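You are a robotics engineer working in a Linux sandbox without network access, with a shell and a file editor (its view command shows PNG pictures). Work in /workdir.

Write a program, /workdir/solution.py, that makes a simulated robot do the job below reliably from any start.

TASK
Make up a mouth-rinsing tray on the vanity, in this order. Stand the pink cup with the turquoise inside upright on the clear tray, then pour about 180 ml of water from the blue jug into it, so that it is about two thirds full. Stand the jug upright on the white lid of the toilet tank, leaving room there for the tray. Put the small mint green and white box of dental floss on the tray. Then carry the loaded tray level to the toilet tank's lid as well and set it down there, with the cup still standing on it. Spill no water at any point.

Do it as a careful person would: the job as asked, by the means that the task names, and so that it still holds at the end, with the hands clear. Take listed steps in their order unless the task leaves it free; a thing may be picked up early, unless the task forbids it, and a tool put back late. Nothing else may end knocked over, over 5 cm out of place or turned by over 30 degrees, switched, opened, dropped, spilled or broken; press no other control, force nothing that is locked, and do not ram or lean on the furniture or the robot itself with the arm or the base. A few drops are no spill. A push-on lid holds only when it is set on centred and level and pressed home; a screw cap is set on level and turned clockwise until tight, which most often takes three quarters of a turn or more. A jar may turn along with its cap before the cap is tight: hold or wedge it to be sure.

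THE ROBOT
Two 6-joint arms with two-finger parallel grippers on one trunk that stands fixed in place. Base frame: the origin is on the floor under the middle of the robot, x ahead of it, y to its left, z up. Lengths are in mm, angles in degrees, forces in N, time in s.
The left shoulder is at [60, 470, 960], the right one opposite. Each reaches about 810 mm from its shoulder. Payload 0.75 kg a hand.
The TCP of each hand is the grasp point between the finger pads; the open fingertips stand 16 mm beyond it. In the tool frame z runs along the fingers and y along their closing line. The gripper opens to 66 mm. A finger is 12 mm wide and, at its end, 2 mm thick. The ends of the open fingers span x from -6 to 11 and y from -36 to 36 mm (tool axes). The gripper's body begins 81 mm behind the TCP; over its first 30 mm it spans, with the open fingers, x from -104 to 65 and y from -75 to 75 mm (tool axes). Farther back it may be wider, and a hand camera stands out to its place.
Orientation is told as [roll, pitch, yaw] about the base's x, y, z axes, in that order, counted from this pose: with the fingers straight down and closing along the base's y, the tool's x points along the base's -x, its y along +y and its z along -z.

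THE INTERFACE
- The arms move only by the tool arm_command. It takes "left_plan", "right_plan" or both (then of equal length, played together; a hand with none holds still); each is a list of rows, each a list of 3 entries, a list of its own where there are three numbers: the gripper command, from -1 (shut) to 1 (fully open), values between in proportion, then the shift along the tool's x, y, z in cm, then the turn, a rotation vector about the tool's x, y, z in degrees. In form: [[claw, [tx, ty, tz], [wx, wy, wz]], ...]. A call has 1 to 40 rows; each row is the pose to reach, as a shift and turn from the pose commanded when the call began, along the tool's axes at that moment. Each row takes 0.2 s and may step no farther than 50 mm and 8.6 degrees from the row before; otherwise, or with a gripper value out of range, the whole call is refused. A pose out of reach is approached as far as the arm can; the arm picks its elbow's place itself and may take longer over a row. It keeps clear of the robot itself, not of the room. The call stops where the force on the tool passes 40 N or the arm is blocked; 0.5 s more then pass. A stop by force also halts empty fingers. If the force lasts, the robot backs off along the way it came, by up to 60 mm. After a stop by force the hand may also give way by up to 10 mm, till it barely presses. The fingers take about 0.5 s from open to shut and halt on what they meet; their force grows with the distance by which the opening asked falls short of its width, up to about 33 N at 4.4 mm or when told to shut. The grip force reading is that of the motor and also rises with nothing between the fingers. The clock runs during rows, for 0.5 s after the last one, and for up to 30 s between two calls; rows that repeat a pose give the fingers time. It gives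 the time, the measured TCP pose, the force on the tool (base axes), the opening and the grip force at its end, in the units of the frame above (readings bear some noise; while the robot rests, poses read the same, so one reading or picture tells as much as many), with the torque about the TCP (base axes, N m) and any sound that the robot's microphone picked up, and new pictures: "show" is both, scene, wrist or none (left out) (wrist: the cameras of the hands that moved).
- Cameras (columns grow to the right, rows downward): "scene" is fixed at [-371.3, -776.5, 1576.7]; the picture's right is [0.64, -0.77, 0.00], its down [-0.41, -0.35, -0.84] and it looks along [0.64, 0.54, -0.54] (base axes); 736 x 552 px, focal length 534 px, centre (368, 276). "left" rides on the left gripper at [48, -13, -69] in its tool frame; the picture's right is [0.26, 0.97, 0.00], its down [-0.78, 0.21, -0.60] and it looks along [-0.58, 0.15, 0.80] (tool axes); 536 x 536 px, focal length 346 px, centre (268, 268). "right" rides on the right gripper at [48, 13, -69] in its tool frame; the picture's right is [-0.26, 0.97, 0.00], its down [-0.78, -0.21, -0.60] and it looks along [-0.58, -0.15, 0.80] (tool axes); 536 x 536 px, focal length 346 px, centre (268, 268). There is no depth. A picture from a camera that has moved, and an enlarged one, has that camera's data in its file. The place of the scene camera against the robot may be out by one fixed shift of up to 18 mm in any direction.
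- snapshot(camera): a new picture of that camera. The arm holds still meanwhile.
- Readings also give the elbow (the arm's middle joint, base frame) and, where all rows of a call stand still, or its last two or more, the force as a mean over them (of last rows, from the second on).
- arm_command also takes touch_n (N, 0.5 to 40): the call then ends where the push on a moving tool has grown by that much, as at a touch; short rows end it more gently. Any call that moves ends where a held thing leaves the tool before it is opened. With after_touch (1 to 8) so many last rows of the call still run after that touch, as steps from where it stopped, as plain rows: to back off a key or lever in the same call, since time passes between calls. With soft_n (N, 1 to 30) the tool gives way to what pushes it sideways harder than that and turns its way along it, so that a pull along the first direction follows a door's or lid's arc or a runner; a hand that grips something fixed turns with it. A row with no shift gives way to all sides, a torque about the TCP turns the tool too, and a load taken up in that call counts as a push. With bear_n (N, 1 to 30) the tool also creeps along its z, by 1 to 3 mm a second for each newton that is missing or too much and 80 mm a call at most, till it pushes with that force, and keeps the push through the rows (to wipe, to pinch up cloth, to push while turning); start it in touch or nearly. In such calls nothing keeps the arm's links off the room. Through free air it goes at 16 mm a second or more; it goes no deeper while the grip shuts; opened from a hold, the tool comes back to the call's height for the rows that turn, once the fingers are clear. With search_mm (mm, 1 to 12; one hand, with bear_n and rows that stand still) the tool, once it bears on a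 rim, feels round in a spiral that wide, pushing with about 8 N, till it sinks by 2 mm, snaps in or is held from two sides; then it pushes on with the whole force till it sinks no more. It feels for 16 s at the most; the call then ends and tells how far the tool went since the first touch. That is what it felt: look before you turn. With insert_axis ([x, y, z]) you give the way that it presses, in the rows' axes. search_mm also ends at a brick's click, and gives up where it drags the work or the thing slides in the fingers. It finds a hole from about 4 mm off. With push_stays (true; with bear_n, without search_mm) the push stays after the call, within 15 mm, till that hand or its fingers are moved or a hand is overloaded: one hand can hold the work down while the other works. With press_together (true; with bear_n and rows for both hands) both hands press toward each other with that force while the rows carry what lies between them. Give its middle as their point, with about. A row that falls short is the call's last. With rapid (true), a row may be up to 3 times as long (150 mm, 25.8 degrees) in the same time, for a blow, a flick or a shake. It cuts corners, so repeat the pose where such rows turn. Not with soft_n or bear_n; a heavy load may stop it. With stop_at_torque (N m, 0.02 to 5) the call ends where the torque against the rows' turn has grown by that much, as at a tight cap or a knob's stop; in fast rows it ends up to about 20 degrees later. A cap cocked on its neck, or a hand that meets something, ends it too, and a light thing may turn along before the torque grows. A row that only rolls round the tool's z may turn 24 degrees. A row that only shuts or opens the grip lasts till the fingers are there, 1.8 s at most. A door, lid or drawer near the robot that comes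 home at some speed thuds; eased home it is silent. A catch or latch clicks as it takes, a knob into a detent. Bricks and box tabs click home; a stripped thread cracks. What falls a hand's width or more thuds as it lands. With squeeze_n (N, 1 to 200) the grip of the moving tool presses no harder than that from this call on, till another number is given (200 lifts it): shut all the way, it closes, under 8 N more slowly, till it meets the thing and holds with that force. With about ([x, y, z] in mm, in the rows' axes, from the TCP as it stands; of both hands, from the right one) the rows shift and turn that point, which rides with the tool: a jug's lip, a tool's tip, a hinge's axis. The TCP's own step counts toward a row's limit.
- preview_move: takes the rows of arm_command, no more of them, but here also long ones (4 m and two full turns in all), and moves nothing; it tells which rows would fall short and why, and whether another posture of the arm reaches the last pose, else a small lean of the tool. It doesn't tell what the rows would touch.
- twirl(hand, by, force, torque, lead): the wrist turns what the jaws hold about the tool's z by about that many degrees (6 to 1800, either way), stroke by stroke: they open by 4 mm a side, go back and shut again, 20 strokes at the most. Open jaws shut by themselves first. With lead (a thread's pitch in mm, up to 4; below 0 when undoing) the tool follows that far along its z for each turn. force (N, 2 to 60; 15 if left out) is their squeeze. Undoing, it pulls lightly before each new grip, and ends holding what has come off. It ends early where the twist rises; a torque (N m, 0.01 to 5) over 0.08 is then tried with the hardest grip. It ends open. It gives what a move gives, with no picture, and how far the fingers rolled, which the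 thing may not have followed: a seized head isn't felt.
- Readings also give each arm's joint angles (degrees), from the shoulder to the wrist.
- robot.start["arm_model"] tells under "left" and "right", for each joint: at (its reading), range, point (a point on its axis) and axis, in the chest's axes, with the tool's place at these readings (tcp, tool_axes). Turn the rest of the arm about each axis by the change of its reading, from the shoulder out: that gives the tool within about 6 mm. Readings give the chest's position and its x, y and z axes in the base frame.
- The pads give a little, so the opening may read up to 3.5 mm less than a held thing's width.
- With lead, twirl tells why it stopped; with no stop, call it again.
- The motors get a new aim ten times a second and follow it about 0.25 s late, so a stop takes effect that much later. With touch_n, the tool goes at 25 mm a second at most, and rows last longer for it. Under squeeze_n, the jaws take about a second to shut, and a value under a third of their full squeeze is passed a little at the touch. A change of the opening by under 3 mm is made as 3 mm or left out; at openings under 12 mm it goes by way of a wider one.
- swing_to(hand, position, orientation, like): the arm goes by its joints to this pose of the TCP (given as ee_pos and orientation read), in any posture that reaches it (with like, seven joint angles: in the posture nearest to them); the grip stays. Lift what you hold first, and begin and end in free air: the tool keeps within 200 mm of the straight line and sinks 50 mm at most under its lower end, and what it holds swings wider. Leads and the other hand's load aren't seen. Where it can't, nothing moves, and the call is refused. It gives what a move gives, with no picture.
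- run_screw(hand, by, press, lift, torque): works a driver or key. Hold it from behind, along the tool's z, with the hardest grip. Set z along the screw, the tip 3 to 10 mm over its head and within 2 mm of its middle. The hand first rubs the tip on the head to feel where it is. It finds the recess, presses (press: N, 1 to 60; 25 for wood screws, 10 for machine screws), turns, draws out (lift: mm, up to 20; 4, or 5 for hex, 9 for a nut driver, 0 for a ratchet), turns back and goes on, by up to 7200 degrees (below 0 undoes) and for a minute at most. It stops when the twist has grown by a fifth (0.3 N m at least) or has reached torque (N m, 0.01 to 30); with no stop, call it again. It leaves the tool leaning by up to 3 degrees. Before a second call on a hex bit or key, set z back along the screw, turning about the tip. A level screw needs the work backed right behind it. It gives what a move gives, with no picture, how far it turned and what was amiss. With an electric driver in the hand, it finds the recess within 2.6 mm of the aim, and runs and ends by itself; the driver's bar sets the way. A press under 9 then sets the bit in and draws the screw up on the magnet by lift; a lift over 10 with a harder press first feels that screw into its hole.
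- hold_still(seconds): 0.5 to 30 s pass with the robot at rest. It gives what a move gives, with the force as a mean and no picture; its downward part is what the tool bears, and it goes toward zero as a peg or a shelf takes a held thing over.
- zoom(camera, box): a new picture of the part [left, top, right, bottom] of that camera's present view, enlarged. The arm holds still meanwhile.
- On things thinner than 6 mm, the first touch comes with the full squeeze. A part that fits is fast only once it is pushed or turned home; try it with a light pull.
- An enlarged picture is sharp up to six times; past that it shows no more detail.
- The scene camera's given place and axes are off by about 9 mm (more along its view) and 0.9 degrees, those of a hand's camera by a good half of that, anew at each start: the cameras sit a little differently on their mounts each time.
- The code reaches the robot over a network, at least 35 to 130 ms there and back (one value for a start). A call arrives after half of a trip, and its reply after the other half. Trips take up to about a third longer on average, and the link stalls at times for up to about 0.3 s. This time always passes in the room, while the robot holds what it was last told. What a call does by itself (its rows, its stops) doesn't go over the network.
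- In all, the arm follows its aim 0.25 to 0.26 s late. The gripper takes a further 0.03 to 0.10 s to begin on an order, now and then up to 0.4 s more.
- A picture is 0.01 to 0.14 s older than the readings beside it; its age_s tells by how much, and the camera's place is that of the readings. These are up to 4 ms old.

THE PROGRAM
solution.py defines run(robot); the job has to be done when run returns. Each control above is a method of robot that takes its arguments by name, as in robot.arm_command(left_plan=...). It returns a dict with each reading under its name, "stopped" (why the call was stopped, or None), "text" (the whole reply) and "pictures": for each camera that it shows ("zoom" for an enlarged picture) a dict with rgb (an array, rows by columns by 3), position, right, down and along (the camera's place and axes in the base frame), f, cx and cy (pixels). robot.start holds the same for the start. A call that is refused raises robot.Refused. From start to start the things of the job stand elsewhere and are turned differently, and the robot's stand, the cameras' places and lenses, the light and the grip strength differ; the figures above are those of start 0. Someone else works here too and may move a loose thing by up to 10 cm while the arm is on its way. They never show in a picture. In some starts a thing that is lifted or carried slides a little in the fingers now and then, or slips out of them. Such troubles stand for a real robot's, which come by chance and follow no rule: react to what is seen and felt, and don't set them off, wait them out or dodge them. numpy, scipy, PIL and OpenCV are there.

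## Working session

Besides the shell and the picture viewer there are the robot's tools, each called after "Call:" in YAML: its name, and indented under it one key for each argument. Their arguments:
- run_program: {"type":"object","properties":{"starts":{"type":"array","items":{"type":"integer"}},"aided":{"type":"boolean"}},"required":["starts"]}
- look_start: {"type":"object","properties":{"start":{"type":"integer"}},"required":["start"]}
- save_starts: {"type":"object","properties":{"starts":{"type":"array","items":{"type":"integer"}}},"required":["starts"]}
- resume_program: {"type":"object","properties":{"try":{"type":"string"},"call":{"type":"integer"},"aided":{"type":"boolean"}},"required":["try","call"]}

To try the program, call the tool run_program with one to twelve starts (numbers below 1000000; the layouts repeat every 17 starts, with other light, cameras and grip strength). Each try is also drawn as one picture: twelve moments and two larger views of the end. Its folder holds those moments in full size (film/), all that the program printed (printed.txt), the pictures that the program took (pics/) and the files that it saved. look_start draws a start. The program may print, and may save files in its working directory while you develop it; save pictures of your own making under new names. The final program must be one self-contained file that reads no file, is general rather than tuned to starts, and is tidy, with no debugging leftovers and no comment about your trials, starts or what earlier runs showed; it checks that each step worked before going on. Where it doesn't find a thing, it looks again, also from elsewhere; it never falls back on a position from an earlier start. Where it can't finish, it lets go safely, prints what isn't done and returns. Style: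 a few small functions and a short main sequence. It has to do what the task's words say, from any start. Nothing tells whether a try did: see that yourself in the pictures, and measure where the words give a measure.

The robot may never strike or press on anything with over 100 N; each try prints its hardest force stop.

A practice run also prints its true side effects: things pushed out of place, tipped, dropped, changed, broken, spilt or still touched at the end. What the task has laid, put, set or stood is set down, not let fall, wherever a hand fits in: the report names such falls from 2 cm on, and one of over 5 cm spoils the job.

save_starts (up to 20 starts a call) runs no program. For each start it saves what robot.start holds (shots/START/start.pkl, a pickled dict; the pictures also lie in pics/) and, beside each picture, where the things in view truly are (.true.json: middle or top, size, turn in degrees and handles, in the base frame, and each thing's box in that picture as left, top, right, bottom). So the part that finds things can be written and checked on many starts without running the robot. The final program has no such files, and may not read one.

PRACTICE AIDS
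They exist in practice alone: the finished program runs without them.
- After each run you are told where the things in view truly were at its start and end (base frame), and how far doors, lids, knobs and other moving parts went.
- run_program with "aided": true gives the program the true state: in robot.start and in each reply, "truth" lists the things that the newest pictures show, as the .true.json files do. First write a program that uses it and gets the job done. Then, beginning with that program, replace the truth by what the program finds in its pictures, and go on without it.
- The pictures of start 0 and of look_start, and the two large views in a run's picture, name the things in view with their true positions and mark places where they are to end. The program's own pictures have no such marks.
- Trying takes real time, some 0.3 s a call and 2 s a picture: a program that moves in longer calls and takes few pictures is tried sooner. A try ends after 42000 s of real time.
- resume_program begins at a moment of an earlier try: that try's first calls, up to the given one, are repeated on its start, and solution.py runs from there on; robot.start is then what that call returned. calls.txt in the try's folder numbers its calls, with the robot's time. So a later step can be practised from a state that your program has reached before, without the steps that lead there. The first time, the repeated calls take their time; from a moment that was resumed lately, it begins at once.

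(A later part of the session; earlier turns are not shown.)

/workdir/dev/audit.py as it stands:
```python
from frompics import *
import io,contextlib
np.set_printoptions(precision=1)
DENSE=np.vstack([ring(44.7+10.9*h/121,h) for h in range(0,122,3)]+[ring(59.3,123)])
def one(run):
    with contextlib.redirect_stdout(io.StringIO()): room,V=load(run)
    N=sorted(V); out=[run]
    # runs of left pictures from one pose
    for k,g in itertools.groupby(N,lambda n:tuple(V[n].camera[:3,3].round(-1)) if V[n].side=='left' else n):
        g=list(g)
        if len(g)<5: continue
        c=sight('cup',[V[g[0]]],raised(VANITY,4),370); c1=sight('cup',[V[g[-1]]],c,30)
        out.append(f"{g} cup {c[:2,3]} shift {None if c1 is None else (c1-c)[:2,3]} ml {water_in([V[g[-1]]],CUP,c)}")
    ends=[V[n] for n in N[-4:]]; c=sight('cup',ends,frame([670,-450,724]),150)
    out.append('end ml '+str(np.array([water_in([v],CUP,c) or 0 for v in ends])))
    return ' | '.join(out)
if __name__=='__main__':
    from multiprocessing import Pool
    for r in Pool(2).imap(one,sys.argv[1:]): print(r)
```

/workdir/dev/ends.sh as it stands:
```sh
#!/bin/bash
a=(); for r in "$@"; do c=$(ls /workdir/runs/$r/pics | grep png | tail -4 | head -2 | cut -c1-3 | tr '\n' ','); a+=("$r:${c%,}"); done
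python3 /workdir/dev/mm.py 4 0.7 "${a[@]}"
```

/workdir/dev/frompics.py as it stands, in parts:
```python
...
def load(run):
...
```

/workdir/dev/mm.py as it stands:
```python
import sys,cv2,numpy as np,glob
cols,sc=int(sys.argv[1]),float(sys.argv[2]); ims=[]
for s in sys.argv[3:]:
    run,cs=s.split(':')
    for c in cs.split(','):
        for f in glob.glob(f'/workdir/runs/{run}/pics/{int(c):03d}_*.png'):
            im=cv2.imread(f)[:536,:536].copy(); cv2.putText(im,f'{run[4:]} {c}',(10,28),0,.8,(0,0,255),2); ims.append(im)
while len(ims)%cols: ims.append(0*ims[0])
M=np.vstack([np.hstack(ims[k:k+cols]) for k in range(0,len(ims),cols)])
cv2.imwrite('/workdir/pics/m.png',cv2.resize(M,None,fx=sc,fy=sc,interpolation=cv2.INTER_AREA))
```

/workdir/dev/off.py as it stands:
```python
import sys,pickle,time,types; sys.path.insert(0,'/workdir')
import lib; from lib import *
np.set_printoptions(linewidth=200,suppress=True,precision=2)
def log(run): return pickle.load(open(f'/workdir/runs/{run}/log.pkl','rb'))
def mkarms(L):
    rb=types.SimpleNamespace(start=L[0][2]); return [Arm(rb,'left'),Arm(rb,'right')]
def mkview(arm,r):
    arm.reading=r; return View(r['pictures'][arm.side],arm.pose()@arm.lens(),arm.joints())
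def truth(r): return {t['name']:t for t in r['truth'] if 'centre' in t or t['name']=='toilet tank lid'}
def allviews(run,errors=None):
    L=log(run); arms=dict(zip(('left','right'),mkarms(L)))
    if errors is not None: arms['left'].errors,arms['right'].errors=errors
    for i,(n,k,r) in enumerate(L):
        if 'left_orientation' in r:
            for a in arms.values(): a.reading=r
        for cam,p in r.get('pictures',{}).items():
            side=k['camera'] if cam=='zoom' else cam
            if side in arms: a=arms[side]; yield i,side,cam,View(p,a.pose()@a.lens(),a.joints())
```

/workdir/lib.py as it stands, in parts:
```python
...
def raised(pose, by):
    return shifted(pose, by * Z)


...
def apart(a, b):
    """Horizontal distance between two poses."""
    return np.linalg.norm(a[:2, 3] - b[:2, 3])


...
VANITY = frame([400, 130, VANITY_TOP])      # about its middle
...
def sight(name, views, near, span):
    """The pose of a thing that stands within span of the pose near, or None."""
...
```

```bash
cd /workdir/dev && python3 audit2.py 043_start7011 043_start7012 043_start7016 043_start7019 | cut -c1-90; python3 audit.py 043_start7011 043_start7012 043_start7016 043_start7019; paste <(grep snapshot ../runs/043_start7012/calls.txt) <(ls ../runs/043_start7012/pics | grep png | tail -n +4) | sed -n '52,90p'; sed -n '205,240p' ../runs/043_start7012/calls.txt | paste - - - -
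```

```text
043_start7011
 cup [371.7  32.5] towards 150
  148 cup shift [ 0. -0.] tilt 1 lip err [-2.5  1.8  5.1] gap 23.6 plan gap 20.9 share 1.0
  150 cup shift [-0.  0.] tilt 1 lip err [-1.5  1.1  5.4] gap 22.8 plan gap 20.9 share 0.9
  152 cup shift [ 0.4 -0.2] tilt 28 lip err [4.6 0.3 9.2] gap 9.7 plan gap 8.5 share 0.97 
  154 cup shift [ 0.3 -0.2] tilt 39 lip err [1.7 0.6 5.9] gap 7.7 plan gap 4.8 share 0.95 
  156 cup shift [ 0.5 -0.3] tilt 45 lip err [ 0.7 -2.1  0. ] gap 4.4 plan gap 4.8 share 0.
  158 cup shift [0.1 0.1] tilt 46 lip err [-1.5  1.7 -2. ] gap 4.2 plan gap 4.8 share 0.95
  168 cup shift [ 0.3 -0.4] tilt 5 lip err [-12.7   3.3   9.7] gap 34.0 plan gap 19.8 shar
043_start7012
 cup [372.9 -14.9] towards -45
  141 cup shift [-0.  0.] tilt 1 lip err [-1.   3.3  6.6] gap 22.0 plan gap 20.9 share 0.9
  143 cup shift [-0. -0.] tilt 1 lip err [-0.2  0.2  8.6] gap 21.9 plan gap 20.8 share 0.9
  145 cup shift [-0.1  0. ] tilt 27 lip err [ 1.7  0.8 14.5] gap 15.2 plan gap 8.8 share 0
  147 cup shift [ 0.1 -0. ] tilt 40 lip err [1.4 1.2 4.2] gap 6.8 plan gap 4.8 share 0.81 
  149 cup shift [ 0.2 -0.1] tilt 45 lip err [ 1.9  0.6 -6.1] gap -1.1 plan gap 4.8 share 0
  151 cup shift [ 0.1 -0.4] tilt 46 lip err [ 1.6 -0.9 -7. ] gap -1.7 plan gap 4.8 share 0
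  161 cup shift [2.2 0.2] tilt 0 lip err [ 1.5 -1.5 13.7] gap 20.8 plan gap 20.9 share 0.9
043_start7016
 cup [377.2  18.2] towards -45
  181 cup shift [-0.  0.] tilt 1 lip err [-1.4  1.7 10.9] gap 22.1 plan gap 20.9 share 0.9
  183 cup shift [0. 0.] tilt 1 lip err [-2.1  0.7 10.3] gap 22.5 plan gap 20.8 share 0.96 
  185 cup shift [-0.   0.3] tilt 28 lip err [2.4 0.5 6.8] gap 10.3 plan gap 8.6 share 0.99
  188 cup shift [-0.   0.1] tilt 41 lip err [ 0.9 -0.4 -0.1] gap 4.1 plan gap 4.8 share 0.
  190 cup shift [0.  0.3] tilt 47 lip err [ 1.8  1.3 -5.4] gap -0.6 plan gap 4.8 share 0.9
  192 cup shift [-0.1  0.4] tilt 47 lip err [ 0.4 -0.4 -6.5] gap -0.6 plan gap 4.8 share 0
  196 cup shift [0.3 0.2] tilt 2 lip err [-1.2 -2.3  8.4] gap 21.3 plan gap 20.6 share 0.8
043_start7019
 cup [422.3  35.7] towards -30
  183 cup shift [ 0. -0.] tilt 2 lip err [-7.2  1.7 14.8] gap 23.4 plan gap 20.6 share 0.9
  185 cup shift [ 0.1 -0.5] tilt 2 lip err [-6.8  0.  10.2] gap 23.2 plan gap 20.6 share 0
  187 cup shift [ 0.1 -0.5] tilt 28 lip err [ 4.3  0.1 12. ] gap 11.6 plan gap 8.7 share 0
  190 cup shift [-0.  -0.3] tilt 40 lip err [4.7 0.7 1.8] gap 2.8 plan gap 4.8 share 0.92 
  192 cup shift [ 0.1 -0.3] tilt 47 lip err [-0.1 -1.1 -3.8] gap 1.8 plan gap 4.8 share 0.
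  194 cup shift [ 0.  -0.3] tilt 46 lip err [ 1.2 -0.7 -4.4] gap 0.6 plan gap 4.8 share 0.
  203 cup shift [ 0.1 -0.1] tilt 11 lip err [-9.6 10.7 15.5] gap 24.9 plan gap 17.3 share 
043_start7011 | [150, 152, 154, 156, 158, 168] cup [371.7  32.5] shift [-0.1  0.5] ml 167.29964766201988 | end ml [163.9 164.8 163.1   0. ]
043_start7012 | [141, 143, 145, 147, 149, 151, 161] cup [372.9 -14.9] shift [ 1.7 -1.4] ml 181.0719125139387 | end ml [184.6 185.5   0.  183.7]
043_start7016 | [183, 185, 188, 190, 192, 196] cup [377.3  18.2] shift [ 0.3 -0.1] ml 189.89078962803634 | end ml [195.3 196.2 132.3 190.8]
043_start7019 | [183, 185, 187, 190, 192] cup [422.3  35.7] shift [-0.1 -0.3] ml None | end ml [181.9 182.8   0.  181.9]
182 531.2 s snapshot	217_left.png
185 542.4 s snapshot	220_left.png
188 553.3 s snapshot	224_right.png
191 566.8 s snapshot	227_right.png
193 570.1 s snapshot	229_right.png
196 584.5 s snapshot	233_right.png
198 590.5 s snapshot	235_right.png
201 594.8 s snapshot	238_right.png
208 608.9 s snapshot	245_left.png
211 612.9 s snapshot	249_left.png
219 631.3 s snapshot	257_right.png
222 643.7 s snapshot	261_right.png
224 646.8 s snapshot	263_right.png
226 650.9 s snapshot	265_right.png
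229 664.4 s snapshot	268_right.png
232 677.5 s snapshot	271_left.png
235 689.6 s snapshot	275_left.png
237 691.9 s snapshot	277_left.png
240 706.6 s snapshot	280_left.png
243 717.6 s snapshot	284_right.png
246 727.9 s snapshot	287_right.png
248 733.1 s snapshot	289_right.png
250 739.8 s snapshot	291_right.png
253 749.5 s snapshot	294_right.png
255 753.2 s snapshot	296_right.png
258 765.4 s snapshot	300_right.png
260 769.0 s snapshot	302_right.png
263 784.6 s snapshot	305_right.png
265 788.9 s snapshot	307_right.png
268 803.3 s snapshot	311_right.png
271 807.4 s snapshot	314_right.png
278 822.2 s snapshot	321_left.png
281 826.4 s snapshot	324_left.png
295 859.3 s snapshot	339_right.png
298 870.9 s snapshot	342_right.png
300 873.2 s snapshot	344_right.png
303 888.7 s snapshot	347_right.png
205 602.0 s arm_command	206 604.5 s arm_command	207 608.8 s arm_command	208 608.9 s snapshot
209 611.0 s arm_command	210 612.9 s arm_command	211 612.9 s snapshot	212 614.3 s arm_command
213 618.3 s arm_command	214 621.6 s arm_command	215 623.8 s arm_command	216 626.3 s arm_command
217 628.1 s arm_command	218 631.2 s arm_command	219 631.3 s snapshot	220 640.0 s arm_command
221 643.6 s arm_command	222 643.7 s snapshot	223 646.7 s arm_command	224 646.8 s snapshot
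225 650.9 s arm_command	226 650.9 s snapshot	227 659.7 s arm_command	228 664.3 s arm_command
229 664.4 s snapshot	230 671.9 s arm_command	231 677.4 s arm_command	232 677.5 s snapshot
233 686.2 s arm_command	234 689.5 s arm_command	235 689.6 s snapshot	236 691.8 s arm_command
237 691.9 s snapshot	238 700.6 s arm_command	239 706.5 s arm_command	240 706.6 s snapshot
```

```bash
cd /workdir && python3 dev/mm.py 4 0.75 043_start7012:161,249,257,265 043_start7011:168 043_start7016:196 043_start7019:194,203
```

```text
(no output)
```

View /workdir/pics/m.png

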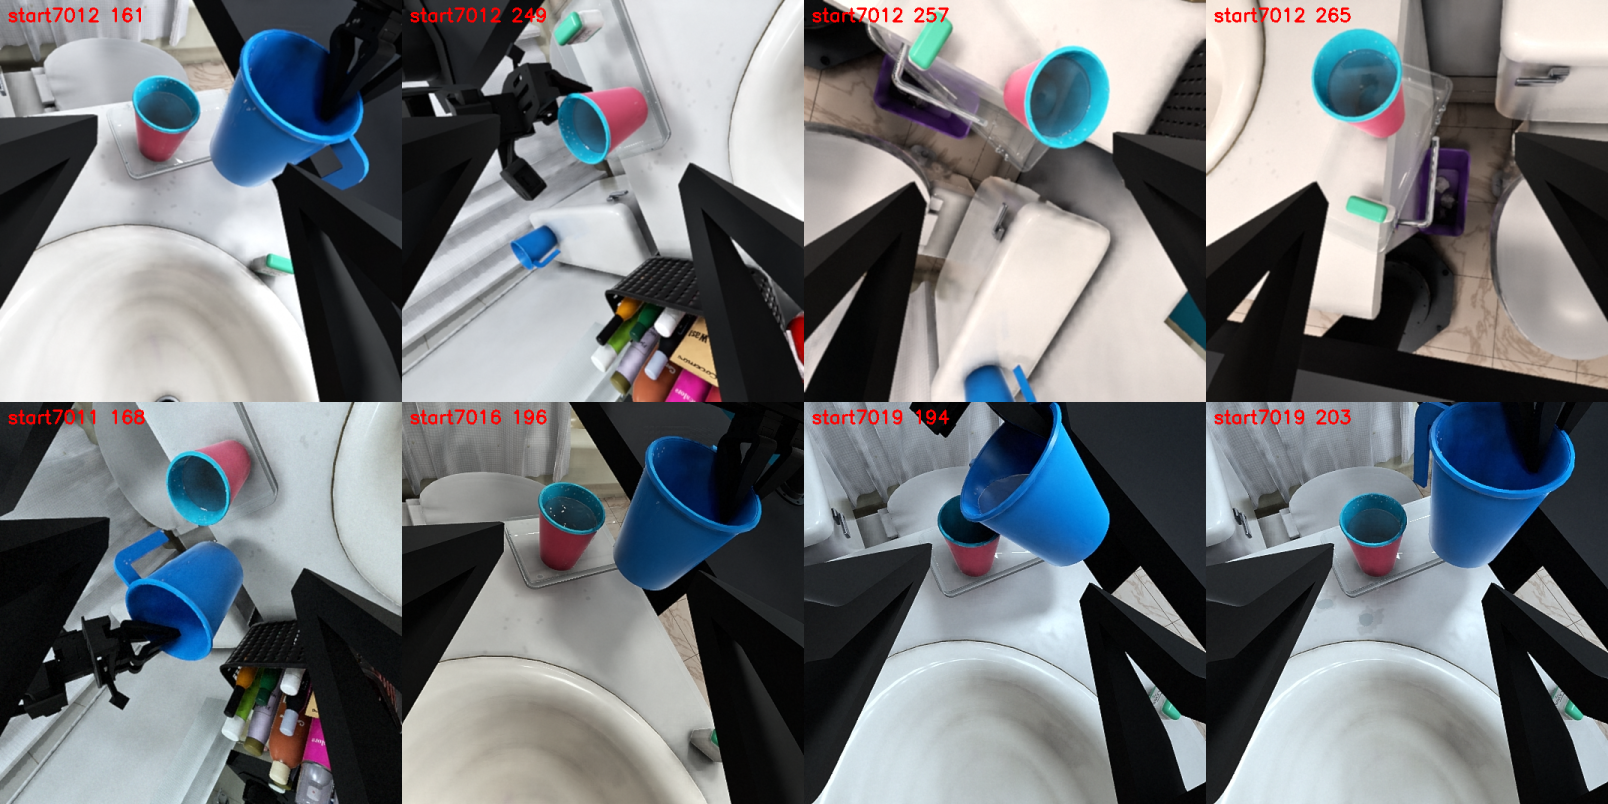

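Call:
run_program:
  starts: [7013,7014,7015,7017,7018,7020]

```text
start 7013: the program ran to its end; ended at 671 s after 242 calls; force stops 0; side effects: none; picture: runs/045_start7013/film.png
truly, at the start (base frame, mm): rinsing cup middle [312.0, 106.0, 825.0], turned 44.0 degrees; clear tray top [330.0, -20.0, 783.0], turned 0.0 degrees; bath jug middle [500.0, -20.0, 843.0], turned 180.0 degrees; toilet tank lid top [676.0, -493.0, 720.0], turned -90.0 degrees; dental floss box middle [233.0, 206.0, 798.0], turned -14.0 degrees; clear tray middle [330.0, -20.0, 794.0], turned 0.0 degrees; floss box lid middle [233.0, 206.0, 822.0], turned to -0.0 degrees (shut 0.0, open 140.0); argan oil bottle cap middle [666.0, -108.0, 941.0], turned -90.0 degrees; nail remover bottle cap middle [656.0, -19.0, 906.0], turned -90.0 degrees; tea tree oil bottle cap middle [670.0, -64.0, 924.0], turned -90.0 degrees; aloe gel bottle cap middle [702.0, -119.0, 967.0], turned -90.0 degrees; serum bottle cap middle [687.0, -21.0, 947.0], turned -90.0 degrees; argan oil bottle middle [666.0, -108.0, 872.0], turned -90.0 degrees; face wash tube middle [663.0, 42.0, 869.0], turned -98.0 degrees; nail remover bottle middle [656.0, -19.0, 847.0], turned -90.0 degrees; body mist can cap middle [726.0, 55.0, 1011.0], turned -110.0 degrees
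truly, at the end (base frame, mm): rinsing cup middle [657.0, -480.0, 769.0], turned -63.0 degrees; clear tray top [658.0, -443.0, 723.0], turned -90.0 degrees; bath jug middle [644.0, -634.0, 782.0], turned 111.0 degrees; toilet tank lid top [676.0, -493.0, 720.0], turned -90.0 degrees; dental floss box middle [653.0, -381.0, 742.0], turned -179.0 degrees; clear tray middle [658.0, -443.0, 734.0], turned -90.0 degrees
truly, parts that move: floss box lid turns from 0 (shut) to 140 (open) degrees: -0 at the start, -0 to -0 on the way, -0 at the end; body mist can button slides from 0 (shut) to 3 (open) mm: -0 at the start, -0 to -0 on the way, -0 at the end; basin cold tap turns from 0 (shut) to 80 (open) degrees: 0 at the start, 0 to 0 on the way, 0 at the end; soap dispenser pump slides from 0 (shut) to 14 (open) mm: -0 at the start, -0 to -0 on the way, -0 at the end; basin stopper slides from 0 (shut) to 10 (open) mm: 0 at the start, 0 to 0 on the way, 0 at the end; flush lever turns from 0 (shut) to 35 (open) degrees: -0 at the start, -0 to -0 on the way, -0 at the end
Done, with 185 ml in the cup.

start 7014: the program ran to its end; ended at 1296 s after 429 calls; force stops 0; side effects: none; picture: runs/045_start7014/film.png
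truly, at the start (base frame, mm): rinsing cup middle [293.0, 114.0, 825.0], turned -97.0 degrees; clear tray top [333.0, -51.0, 783.0], turned -1.0 degrees; bath jug middle [518.0, -24.0, 843.0], turned 97.0 degrees; toilet tank lid top [676.0, -493.0, 720.0], turned -90.0 degrees; dental floss box middle [253.0, 254.0, 798.0], turned -14.0 degrees; clear tray middle [333.0, -51.0, 794.0], turned -1.0 degrees; floss box lid middle [253.0, 254.0, 822.0], turned to -0.0 degrees (shut 0.0, open 140.0); argan oil bottle cap middle [666.0, -108.0, 941.0], turned -90.0 degrees; aloe gel bottle cap middle [702.0, -119.0, 967.0], turned -90.0 degrees; tea tree oil bottle cap middle [670.0, -64.0, 924.0], turned -90.0 degrees; argan oil bottle middle [666.0, -108.0, 872.0], turned -90.0 degrees; aloe gel bottle middle [702.0, -119.0, 880.0], turned -90.0 degrees; nail remover bottle cap middle [656.0, -19.0, 906.0], turned -90.0 degrees; micellar water bottle cap middle [735.0, -94.0, 975.0], turned -90.0 degrees; serum bottle cap middle [687.0, -22.0, 947.0], turned -90.0 degrees; tea tree oil bottle middle [670.0, -64.0, 856.0], turned -90.0 degrees
truly, at the end (base frame, mm): rinsing cup middle [668.0, -388.0, 769.0], turned -53.0 degrees; clear tray top [651.0, -439.0, 723.0], turned 90.0 degrees; bath jug middle [648.0, -636.0, 782.0], turned 76.0 degrees; toilet tank lid top [676.0, -493.0, 720.0], turned -90.0 degrees; dental floss box middle [654.0, -500.0, 742.0], turned -179.0 degrees; clear tray middle [651.0, -439.0, 734.0], turned 90.0 degrees
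truly, parts that move: floss box lid turns from 0 (shut) to 140 (open) degrees: -0 at the start, -0 to -0 on the way, -0 at the end; body mist can button slides from 0 (shut) to 3 (open) mm: -0 at the start, -0 to -0 on the way, -0 at the end; basin cold tap turns from 0 (shut) to 80 (open) degrees: 0 at the start, 0 to 0 on the way, 0 at the end; soap dispenser pump slides from 0 (shut) to 14 (open) mm: -0 at the start, -0 to -0 on the way, -0 at the end; basin hot tap turns from 0 (shut) to 80 (open) degrees: 0 at the start, 0 to 0 on the way, 0 at the end; flush lever turns from 0 (shut) to 35 (open) degrees: -0 at the start, -0 to -0 on the way, -0 at the end; basin stopper slides from 0 (shut) to 10 (open) mm: 0 at the start, 0 to 0 on the way, 0 at the end; face wash tube flip lid turns from 0 (shut) to 150 (open) degrees: -0 at the start, -0 to -0 on the way, -0 at the end
Trouble: the jug's lip is not to be seen over the cup
Trouble: the cup is not where it was seen
Trouble: the cup is not where it was seen
Done, with 173 ml in the cup.

start 7015: the program ran to its end; ended at 813 s after 270 calls; force stops 0; side effects: none; picture: runs/045_start7015/film.png
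truly, at the start (base frame, mm): rinsing cup middle [262.0, 183.0, 825.0], turned 6.0 degrees; clear tray top [330.0, 30.0, 783.0], turned 0.0 degrees; bath jug middle [500.0, 30.0, 843.0], turned 180.0 degrees; toilet tank lid top [676.0, -443.0, 720.0], turned -90.0 degrees; dental floss box middle [371.0, 142.0, 798.0], turned 50.0 degrees; clear tray middle [330.0, 30.0, 794.0], turned 0.0 degrees; floss box lid middle [371.0, 142.0, 822.0], turned to -0.0 degrees (shut 0.0, open 140.0); argan oil bottle cap middle [666.0, -58.0, 941.0], turned -90.0 degrees; aloe gel bottle cap middle [702.0, -69.0, 967.0], turned -90.0 degrees; nail remover bottle cap middle [656.0, 31.0, 906.0], turned -90.0 degrees; tea tree oil bottle cap middle [670.0, -14.0, 924.0], turned -90.0 degrees; argan oil bottle middle [666.0, -58.0, 872.0], turned -90.0 degrees; serum bottle cap middle [687.0, 29.0, 947.0], turned -90.0 degrees
truly, at the end (base frame, mm): rinsing cup middle [659.0, -434.0, 769.0], turned -44.0 degrees; clear tray top [654.0, -397.0, 723.0], turned -89.0 degrees; bath jug middle [649.0, -590.0, 782.0], turned 108.0 degrees; toilet tank lid top [676.0, -443.0, 720.0], turned -90.0 degrees; dental floss box middle [651.0, -336.0, 742.0], turned 2.0 degrees; clear tray middle [654.0, -397.0, 734.0], turned -89.0 degrees; shower curtain middle [369.0, -876.0, 1088.0], its own corners [[792.0, -858.0, 190.0], [-205.0, -849.0, 197.0], [-88.0, -941.0, 1987.0], [763.0, -945.0, 1988.0]], 4% lying open
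truly, parts that move: floss box lid turns from 0 (shut) to 140 (open) degrees: -0 at the start, -0 to -0 on the way, -0 at the end; body mist can button slides from 0 (shut) to 3 (open) mm: -0 at the start, -0 to -0 on the way, -0 at the end; basin cold tap turns from 0 (shut) to 80 (open) degrees: 0 at the start, 0 to 0 on the way, 0 at the end; soap dispenser pump slides from 0 (shut) to 14 (open) mm: -0 at the start, -0 to -0 on the way, -0 at the end; basin stopper slides from 0 (shut) to 10 (open) mm: 0 at the start, 0 to 0 on the way, 0 at the end; flush lever turns from 0 (shut) to 35 (open) degrees: -0 at the start, -0 to -0 on the way, -0 at the end; basin hot tap turns from 0 (shut) to 80 (open) degrees: 0 at the start, 0 to 0 on the way, 0 at the end
Trouble: the cup is not where it was seen
Done, with 180 ml in the cup.

start 7017: the program ran to its end; ended at 773 s after 263 calls; force stops 0; side effects: none; picture: runs/045_start7017/film.png
truly, at the start (base frame, mm): rinsing cup middle [302.0, 116.0, 825.0], turned -174.0 degrees; clear tray top [380.0, -20.0, 783.0], turned 0.0 degrees; bath jug middle [550.0, -20.0, 843.0], turned 180.0 degrees; toilet tank lid top [726.0, -493.0, 720.0], turned -90.0 degrees; dental floss box middle [280.0, 311.0, 798.0], turned 17.0 degrees; clear tray middle [380.0, -20.0, 794.0], turned 0.0 degrees; floss box lid middle [280.0, 311.0, 822.0], turned to -0.0 degrees (shut 0.0, open 140.0); argan oil bottle cap middle [716.0, -108.0, 941.0], turned -90.0 degrees; aloe gel bottle cap middle [752.0, -119.0, 967.0], turned -90.0 degrees; tea tree oil bottle cap middle [720.0, -64.0, 924.0], turned -90.0 degrees; argan oil bottle middle [716.0, -108.0, 872.0], turned -90.0 degrees; nail remover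 bottle cap middle [706.0, -19.0, 906.0], turned -90.0 degrees
truly, at the end (base frame, mm): rinsing cup middle [704.0, -484.0, 769.0], turned 51.0 degrees; clear tray top [703.0, -448.0, 723.0], turned -91.0 degrees; bath jug middle [692.0, -636.0, 782.0], turned 107.0 degrees; toilet tank lid top [726.0, -493.0, 720.0], turned -90.0 degrees; dental floss box middle [701.0, -387.0, 742.0], turned 0.0 degrees; clear tray middle [703.0, -448.0, 734.0], turned -91.0 degrees
truly, parts that move: floss box lid turns from 0 (shut) to 140 (open) degrees: -0 at the start, -0 to -0 on the way, -0 at the end; body mist can button slides from 0 (shut) to 3 (open) mm: -0 at the start, -0 to -0 on the way, -0 at the end; basin stopper slides from 0 (shut) to 10 (open) mm: 0 at the start, 0 to 0 on the way, 0 at the end; basin cold tap turns from 0 (shut) to 80 (open) degrees: 0 at the start, 0 to 0 on the way, 0 at the end; soap dispenser pump slides from 0 (shut) to 14 (open) mm: -0 at the start, -0 to -0 on the way, -0 at the end; pop-up drain rod slides from 0 (shut) to 30 (open) mm: -0 at the start, -0 to -0 on the way, -0 at the end; basin hot tap turns from 0 (shut) to 80 (open) degrees: 0 at the start, 0 to 0 on the way, 0 at the end; flush lever turns from 0 (shut) to 35 (open) degrees: -0 at the start, -0 to -0 on the way, -0 at the end
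Trouble: the cup is not where it was seen
Done, with 188 ml in the cup.

start 7018: the program ran to its end; ended at 1007 s after 341 calls; force stops 0; side effects: none; picture: runs/045_start7018/film.png
truly, at the start (base frame, mm): rinsing cup middle [260.0, 140.0, 825.0], turned -90.0 degrees; clear tray top [330.0, 30.0, 783.0], turned 0.0 degrees; bath jug middle [516.0, 70.0, 843.0], turned 94.0 degrees; toilet tank lid top [676.0, -443.0, 720.0], turned -90.0 degrees; dental floss box middle [275.0, 263.0, 798.0], turned -180.0 degrees; clear tray middle [330.0, 30.0, 794.0], turned 0.0 degrees; floss box lid middle [275.0, 263.0, 822.0], turned to -0.0 degrees (shut 0.0, open 140.0); argan oil bottle cap middle [666.0, -58.0, 941.0], turned -90.0 degrees; aloe gel bottle cap middle [702.0, -69.0, 967.0], turned -90.0 degrees; tea tree oil bottle cap middle [670.0, -14.0, 924.0], turned -90.0 degrees; nail remover bottle cap middle [656.0, 31.0, 906.0], turned -90.0 degrees; argan oil bottle middle [666.0, -58.0, 872.0], turned -90.0 degrees; serum bottle cap middle [687.0, 29.0, 947.0], turned -90.0 degrees
truly, at the end (base frame, mm): rinsing cup middle [636.0, -440.0, 769.0], turned 141.0 degrees; clear tray top [649.0, -387.0, 723.0], turned -90.0 degrees; bath jug middle [647.0, -579.0, 782.0], turned 94.0 degrees; toilet tank lid top [676.0, -443.0, 720.0], turned -90.0 degrees; dental floss box middle [647.0, -325.0, 742.0], turned -179.0 degrees; clear tray middle [649.0, -387.0, 734.0], turned -90.0 degrees
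truly, parts that move: floss box lid turns from 0 (shut) to 140 (open) degrees: -0 at the start, -0 to -0 on the way, -0 at the end; body mist can button slides from 0 (shut) to 3 (open) mm: -0 at the start, -0 to -0 on the way, -0 at the end; basin cold tap turns from 0 (shut) to 80 (open) degrees: 0 at the start, 0 to 0 on the way, 0 at the end; soap dispenser pump slides from 0 (shut) to 14 (open) mm: -0 at the start, -0 to -0 on the way, -0 at the end; pop-up drain rod slides from 0 (shut) to 30 (open) mm: -0 at the start, -0 to -0 on the way, -0 at the end; basin stopper slides from 0 (shut) to 10 (open) mm: 0 at the start, 0 to 0 on the way, 0 at the end; basin hot tap turns from 0 (shut) to 80 (open) degrees: 0 at the start, 0 to 0 on the way, 0 at the end; flush lever turns from 0 (shut) to 35 (open) degrees: -0 at the start, -0 to -0 on the way, -0 at the end
Trouble: the jug's lip is not to be seen over the cup
Done, with 176 ml in the cup.

start 7020: the program ran to its end; ended at 971 s after 320 calls; force stops 0; side effects: none; picture: runs/045_start7020/film.png
truly, at the start (base frame, mm): rinsing cup middle [267.0, 216.0, 825.0], turned 76.0 degrees; clear tray top [330.0, 30.0, 783.0], turned 0.0 degrees; bath jug middle [500.0, 30.0, 843.0], turned 180.0 degrees; toilet tank lid top [676.0, -443.0, 720.0], turned -90.0 degrees; dental floss box middle [349.0, 117.0, 798.0], turned -148.0 degrees; clear tray middle [330.0, 30.0, 794.0], turned 0.0 degrees; floss box lid middle [349.0, 117.0, 822.0], turned to -0.0 degrees (shut 0.0, open 140.0); nail remover bottle cap middle [656.0, 31.0, 906.0], turned -90.0 degrees; argan oil bottle cap middle [666.0, -58.0, 941.0], turned -90.0 degrees; tea tree oil bottle cap middle [670.0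, -14.0, 924.0], turned -90.0 degrees; serum bottle cap middle [687.0, 28.0, 947.0], turned -90.0 degrees; nail remover bottle middle [656.0, 31.0, 847.0], turned -90.0 degrees; face wash tube middle [663.0, 92.0, 869.0], turned -98.0 degrees
truly, at the end (base frame, mm): rinsing cup middle [669.0, -433.0, 769.0], turned -111.0 degrees; clear tray top [650.0, -398.0, 723.0], turned -89.0 degrees; bath jug middle [643.0, -590.0, 782.0], turned 107.0 degrees; toilet tank lid top [676.0, -443.0, 720.0], turned -90.0 degrees; dental floss box middle [656.0, -335.0, 742.0], turned -174.0 degrees; clear tray middle [650.0, -399.0, 734.0], turned -89.0 degrees
truly, parts that move: floss box lid turns from 0 (shut) to 140 (open) degrees: -0 at the start, -0 to -0 on the way, -0 at the end; body mist can button slides from 0 (shut) to 3 (open) mm: -0 at the start, -0 to -0 on the way, -0 at the end; basin stopper slides from 0 (shut) to 10 (open) mm: 0 at the start, 0 to 0 on the way, 0 at the end; basin cold tap turns from 0 (shut) to 80 (open) degrees: 0 at the start, 0 to 0 on the way, 0 at the end; pop-up drain rod slides from 0 (shut) to 30 (open) mm: -0 at the start, -0 to -0 on the way, -0 at the end; basin hot tap turns from 0 (shut) to 80 (open) degrees: 0 at the start, 0 to 0 on the way, 0 at the end; flush lever turns from 0 (shut) to 35 (open) degrees: -0 at the start, -0 to -0 on the way, -0 at the end; soap dispenser pump slides from 0 (shut) to 14 (open) mm: -0 at the start, -0 to -0 on the way, -0 at the end
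Trouble: the cup is not where it was seen
Trouble: the right arm was stopped: stopped in row 10 (right hand): the held thing left the tool; the commanded pose is now the measured one
Done, with 190 ml in the cup.
```

Call:
save_starts:
  starts: [7013,7014,7015,7017,7018,7020]

```text
shots/7013: start.pkl, pics/000_scene.true.json, pics/000_right.true.json, pics/000_left.true.json
shots/7014: start.pkl, pics/000_scene.true.json, pics/000_right.true.json, pics/000_left.true.json
shots/7015: start.pkl, pics/000_scene.true.json, pics/000_right.true.json, pics/000_left.true.json
shots/7017: start.pkl, pics/000_scene.true.json, pics/000_right.true.json, pics/000_left.true.json
shots/7018: start.pkl, pics/000_scene.true.json, pics/000_right.true.json, pics/000_left.true.json
shots/7020: start.pkl, pics/000_scene.true.json, pics/000_right.true.json, pics/000_left.true.json
```

```bash
cd /workdir && dev/ends.sh 045_start7013 045_start7014 045_start7015 045_start7017 045_start7018 045_start7020
```

```text
(no output)
```

View /workdir/pics/m.png

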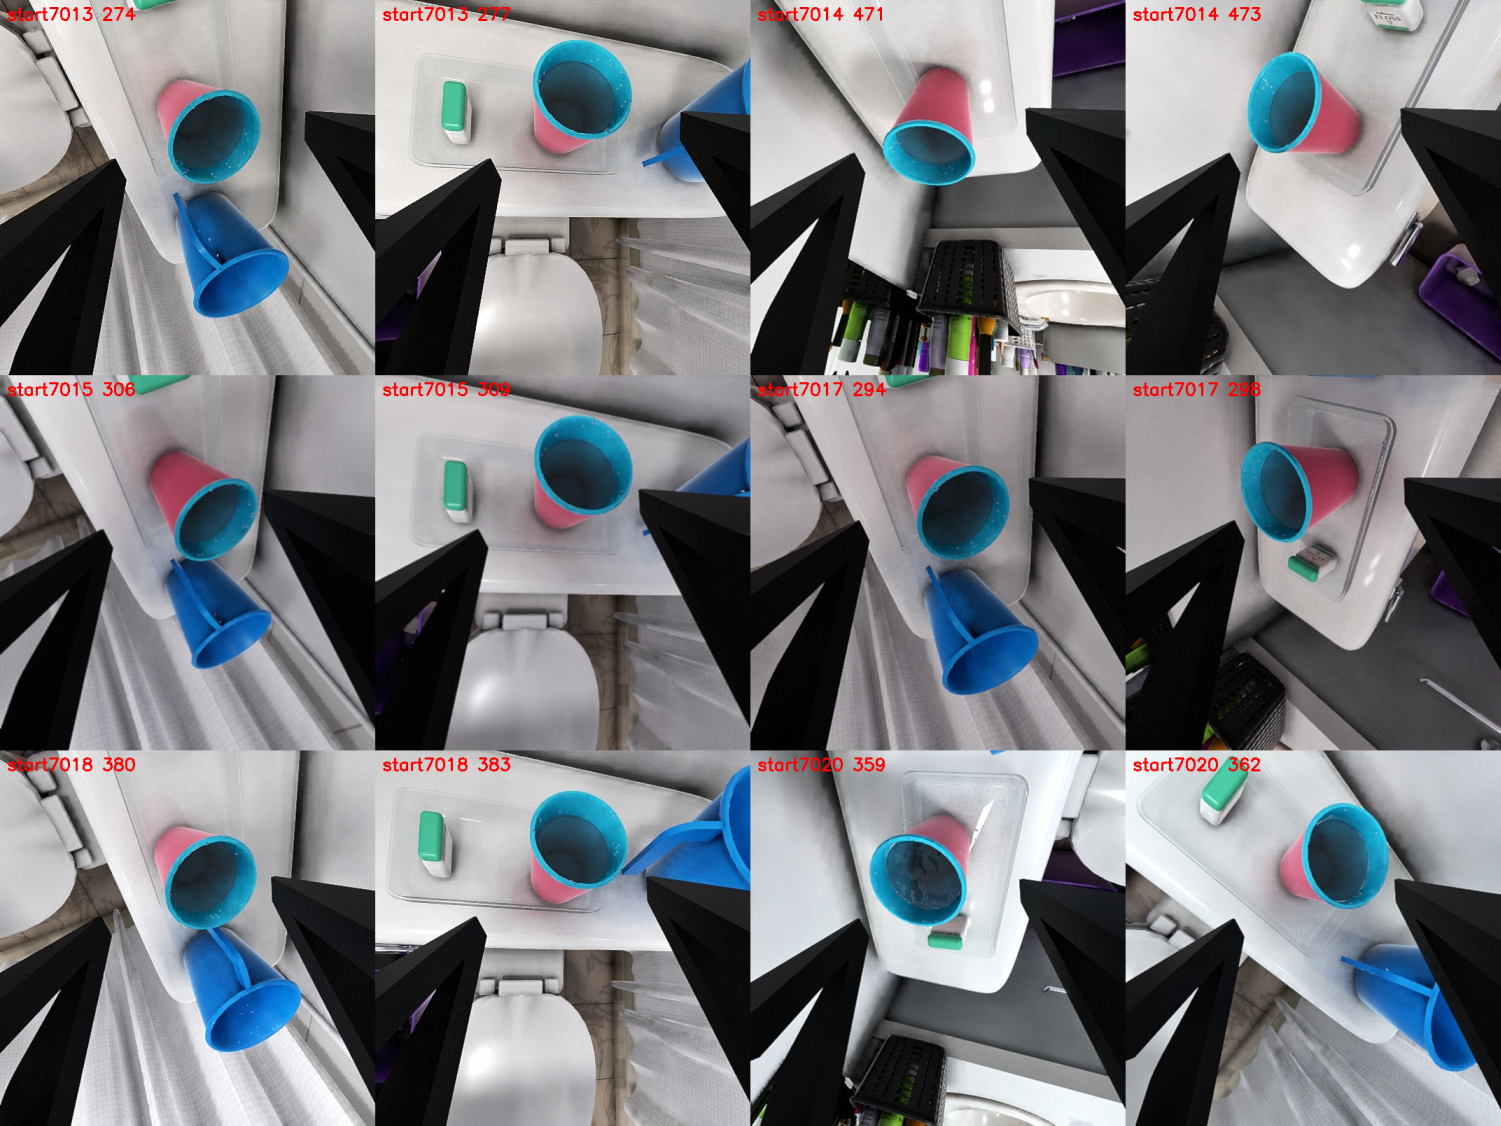

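```bash
cd /workdir/dev; cat > track.py <<'EOF'
from frompics import *
import io,contextlib
np.set_printoptions(precision=0,suppress=True)
def one(run):
    with contextlib.redirect_stdout(io.StringIO()): room,V=load(run)
    snaps=[l.split() for l in open(f'/workdir/runs/{run}/calls.txt') if 'snapshot' in l]
    out=[run]; last=None
    for n,s in zip(sorted(V),snaps):
        c=sight('cup',[V[n]],raised(VANITY,2),370)
        if c is None: continue
        if last is None or apart(c,last)>7: out.append(f'\n  {c[:2,3]} @{s[1]}s:')
        out.append(f'{n}{V[n].side[0]}'); last=c
    return ' '.join(out)
if __name__=='__main__':
    from multiprocessing import Pool
    for r in Pool(2).imap(one,sys.argv[1:]): print(r)
EOF
python3 track.py 045_start7014 045_start7015 045_start7017 045_start7018 045_start7020;  python3 audit.py 045_start7013 045_start7014 045_start7015 045_start7017 045_start7018 045_start7020
```

```text
045_start7014 
  [291. 112.] @0.1s: 1l 6l 8l 11l 16l 18l 21l 28r 31r 36r 39r 41r 
  [299.  99.] @107.0s: 46r 
  [292. 111.] @128.6s: 53r 57r 65l 67l 
  [295. 144.] @186.5s: 77r 
  [292. 132.] @196.9s: 81r 
  [366. -48.] @232.8s: 100l 103l 107r 111r 113r 117r 119r 131l 138l 143l 145l 147l 149l 151l 
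  [379. -68.] @385.0s: 154l 168r 171r 174l 177l 189r 191r 193r 196r 198r 233r 235r 239l 241l 253r 255r 257r 261r 263r 300r 302r 306l 308l 320r 322r 324r 328r 330r 348l 353l 355l 357l 359l 372l 374l 407r 410r 429l 433r 435r 437r 440r 442r
045_start7015 
  [259. 183.] @0.1s: 1l 6l 9l 13l 16l 18l 23l 27r 30r 37r 40r 43r 63l 67l 71l 
  [276. 134.] @194.4s: 82r 86r 91l 94l 96l 100l 110r 115l 119l 
  [364.  36.] @371.8s: 145l 149l 152r 156r 158r 161r 164r 167r 170r 176l 188l 190l 192l 194l 196l 198l 206l 208l 233l 236l 242r 244r 260l 262l 266r 270r 272r 275r 277r
045_start7017 
  [298. 117.] @0.1s: 1l 6l 8l 11l 13l 17l 20l 24r 28r 31r 36r 38r 41r 53r 
  [366.  98.] @157.9s: 66l 70r 74r 78l 82l 93r 102l 105l 
  [413. -15.] @315.0s: 130l 133l 137r 140r 143r 145r 148r 152r 155r 161l 173l 175l 177l 179l 181l 183l 193l 195l 229r 232r 246l 249l 254r 257r 259r 263r 265r
045_start7018 
  [257. 139.] @0.0s: 1l 6l 8l 11l 15l 18l 27r 30r 35r 38r 41r 58r 63l 66l 68l 72l 
  [257. 165.] @182.5s: 78r 
  [363.  34.] @222.9s: 98l 102l 106r 109r 112r 114r 118r 122l 148r 151r 153r 155r 158r 165l 177l 179l 181l 183l 
  [377.  21.] @460.9s: 187l 204r 207r 211l 214l 223r 225r 227r 229r 233r 235r 238r 241r 247l 258l 260l 262l 264l 277l 279l 312r 315r 333l 340r 343r 345r 348r 350r
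045_start7020 
  [275. 214.] @0.1s: 1l 6l 8l 11l 14l 18l 21l 27r 30r 33r 39r 42r 45r 59r 70l 74l 
  [271. 185.] @191.2s: 77l 85r 89r 94l 96l 99l 103l 115l 118l 
  [372.  30.] @366.6s: 144l 148l 151r 155r 157r 159r 163r 166r 169r 175l 187l 189l 191l 193l 195l 197l 207l 209l 242r 246r 262l 265l 270r 273r 275r 278r 280r 
  [372.  51.] @755.8s: 294r 297r 302l 305l 307l 310l 320r 323r 326r 329r
045_start7013 | [148, 150, 152, 154, 157, 159, 168] cup [368.9 -15.7] shift [ 0.1 -0.1] ml 184.57984526298492 | end ml [189.  188.1 184.6 184.6]
045_start7014 | [143, 145, 147, 149, 151, 154] cup [366.2 -48.7] shift [ 12.8 -18.9] ml None | [357, 359, 361, 363, 372] cup [379.  -67.5] shift [ 3.9 -3.4] ml 172.4158099545185 | end ml [175.9 177.6   0.  178.5]
045_start7015 | [188, 190, 192, 194, 196, 198, 206] cup [364.1  35.7] shift [-0.1  0. ] ml 180.1990024918848 | end ml [179.3 180.2 179.3   0. ]
045_start7017 | [173, 175, 177, 179, 181, 183, 193] cup [412.7 -15.6] shift [-0.1 -0.2] ml 188.11391925510134 | end ml [189.9 190.8   0.  184.6]
045_start7018 | [177, 179, 181, 183, 185, 187] cup [363.2  32. ] shift [ 14.1 -11.1] ml None | [258, 260, 262, 264, 266, 269, 277] cup [379.2  19.8] shift [ 1.9 -1.7] ml 175.85881534604704 | end ml [173.3 175.  175.  176.7]
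045_start7020 | [187, 189, 191, 193, 195, 197, 207] cup [371.6  29.7] shift [-0.   0.9] ml 189.89078962803634 | end ml [185.5 185.5 183.7   0. ]
```

```bash
cd /workdir/dev; python3 audit2.py 045_start7014 045_start7018 | cut -c1-100; cd ..; python3 dev/mm.py 4 0.75 045_start7014:147,149,151,154 045_start7018:181,183,185,187 045_start7020:70,74,77,85; grep -A14 "^11[3-4] " runs/045_start7014/calls.txt | paste - - - -
```

```text
045_start7014
 cup [366.2 -48.7] towards -46
  143 cup shift [ 0. -0.] tilt 2 lip err [-3.9  1.6  4.6] gap 22.8 plan gap 20.6 share 0.95 hb 82.0
  145 cup shift [-0.1  0.1] tilt 2 lip err [-2.5  1.6  7.6] gap 22.4 plan gap 20.7 share 0.94 hb 90.
  147 cup shift [ 0.1 -0.2] tilt 27 lip err [-7.4 -8.5 -3.5] gap 13.5 plan gap 8.8 share 0.36 hb 
  149 cup shift [-0.2  0. ] tilt 37 lip err [ 3.4 -0.4 -0.8] gap 1.7 plan gap 4.9 share 0.65 hb 
  151 cup shift [ 0.2 -0.5] tilt 46 lip err [-1.2 27.7 18.6] gap 22.8 plan gap 4.8 share 0.65 hb 
  154 cup shift [22.5 -4. ] tilt 45 lip err [ 2.2 -4.  -5.9] gap -1.0 plan gap 4.8 share 0.72 hb 
 cup [378.8 -67.2] towards -46
  353 cup shift [ 0. -0.] tilt 1 lip err [-1.5  2.4 13.6] gap 23.0 plan gap 20.8 share 0.95 hb 116.0
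  355 cup shift [0.  0.1] tilt 1 lip err [-2.4  1.9 12.3] gap 24.2 plan gap 20.8 share 0.95 hb 116.0
  357 cup shift [ 0.4 -0. ] tilt 27 lip err [2.7 1.2 6.6] gap 10.3 plan gap 9.0 share 0.88 hb 
  359 cup shift [0.2 0. ] tilt 40 lip err [ 3.1 -0.7  2.1] gap 4.1 plan gap 4.8 share 0.84 hb 
  361 cup shift [ 0.4 -0.1] tilt 46 lip err [ 2.5 -0.7 -3.2] gap 0.7 plan gap 4.8 share 0.85 hb 
  363 cup shift [ 0.4 -0.1] tilt 46 lip err [ 1.4 -0.4 -3. ] gap 1.6 plan gap 4.8 share 0.87 hb 
  372 cup shift [5.6 0.3] tilt 1 lip err [ 0.9 -4.   6.8] gap 20.6 plan gap 20.9 share 0.99 hb 110.0
045_start7018
 cup [363.2  32. ] towards -28
  177 cup shift [-0.  0.] tilt 1 lip err [-2.7  7.6  7.2] gap 23.0 plan gap 20.8 share 0.96 hb 106.0
  179 cup shift [ 0.  -0.1] tilt 2 lip err [-1.5  4.8  0. ] gap 20.6 plan gap 20.7 share 0.96 hb 104
  181 cup shift [-0.2 -0. ] tilt 28 lip err [ 1.7  1.5 15.9] gap 15.8 plan gap 8.7 share 0.86 hb 
  183 cup shift [ 0.  -0.6] tilt 40 lip err [ 3.7 -0.1  1.2] gap 3.0 plan gap 4.9 share 0.69 hb 
  185 cup shift [ 0.  -0.5] tilt 49 lip err [-1.6 20.1 17.3] gap 21.1 plan gap 4.8 share 0.74 hb 
  187 cup shift [17.7 -3.1] tilt 45 lip err [  4.4 -13.1 -19.6] gap -12.3 plan gap 4.8 share 0.77 hb
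 cup [379.2  19.8] towards -45
  258 cup shift [-0. -0.] tilt 1 lip err [-2.1  0.6  6.6] gap 22.4 plan gap 20.8 share 0.96 hb 122.0
  260 cup shift [-0.1  0. ] tilt 1 lip err [-1.1 -1.3  1.3] gap 20.3 plan gap 20.8 share 0.97 hb 122
  262 cup shift [-0.1 -0.2] tilt 28 lip err [ 4.1  1.3 13.6] gap 12.7 plan gap 8.7 share 0.91 hb 
  264 cup shift [-0.  -0.4] tilt 40 lip err [2.8 2.  3.7] gap 5.5 plan gap 4.8 share 0.91 hb 
  266 cup shift [ 0.  -0.4] tilt 46 lip err [ 1.1 -0.2 -2.6] gap 2.1 plan gap 4.8 share 0.92 hb 
  269 cup shift [ 0.1 -0.4] tilt 46 lip err [ 1.8 -0.5 -4.3] gap 0.3 plan gap 4.8 share 0.88 hb 
  277 cup shift [2.5 0.1] tilt 0 lip err [-3.4 -1.9 13.9] gap 24.2 plan gap 20.9 share 0.96 hb 122.0
113 371.8 s snapshot	114 372.6 s arm_command	115 372.6 s snapshot	116 376.8 s arm_command
117 376.9 s snapshot	118 379.8 s arm_command	119 380.0 s snapshot	120 382.6 s arm_command
121 382.6 s snapshot	122 385.0 s arm_command	123 385.0 s snapshot	124 391.3 s arm_command
125 397.1 s arm_command	126 401.5 s arm_command	127 403.1 s arm_command	128 404.4 s arm_command
```

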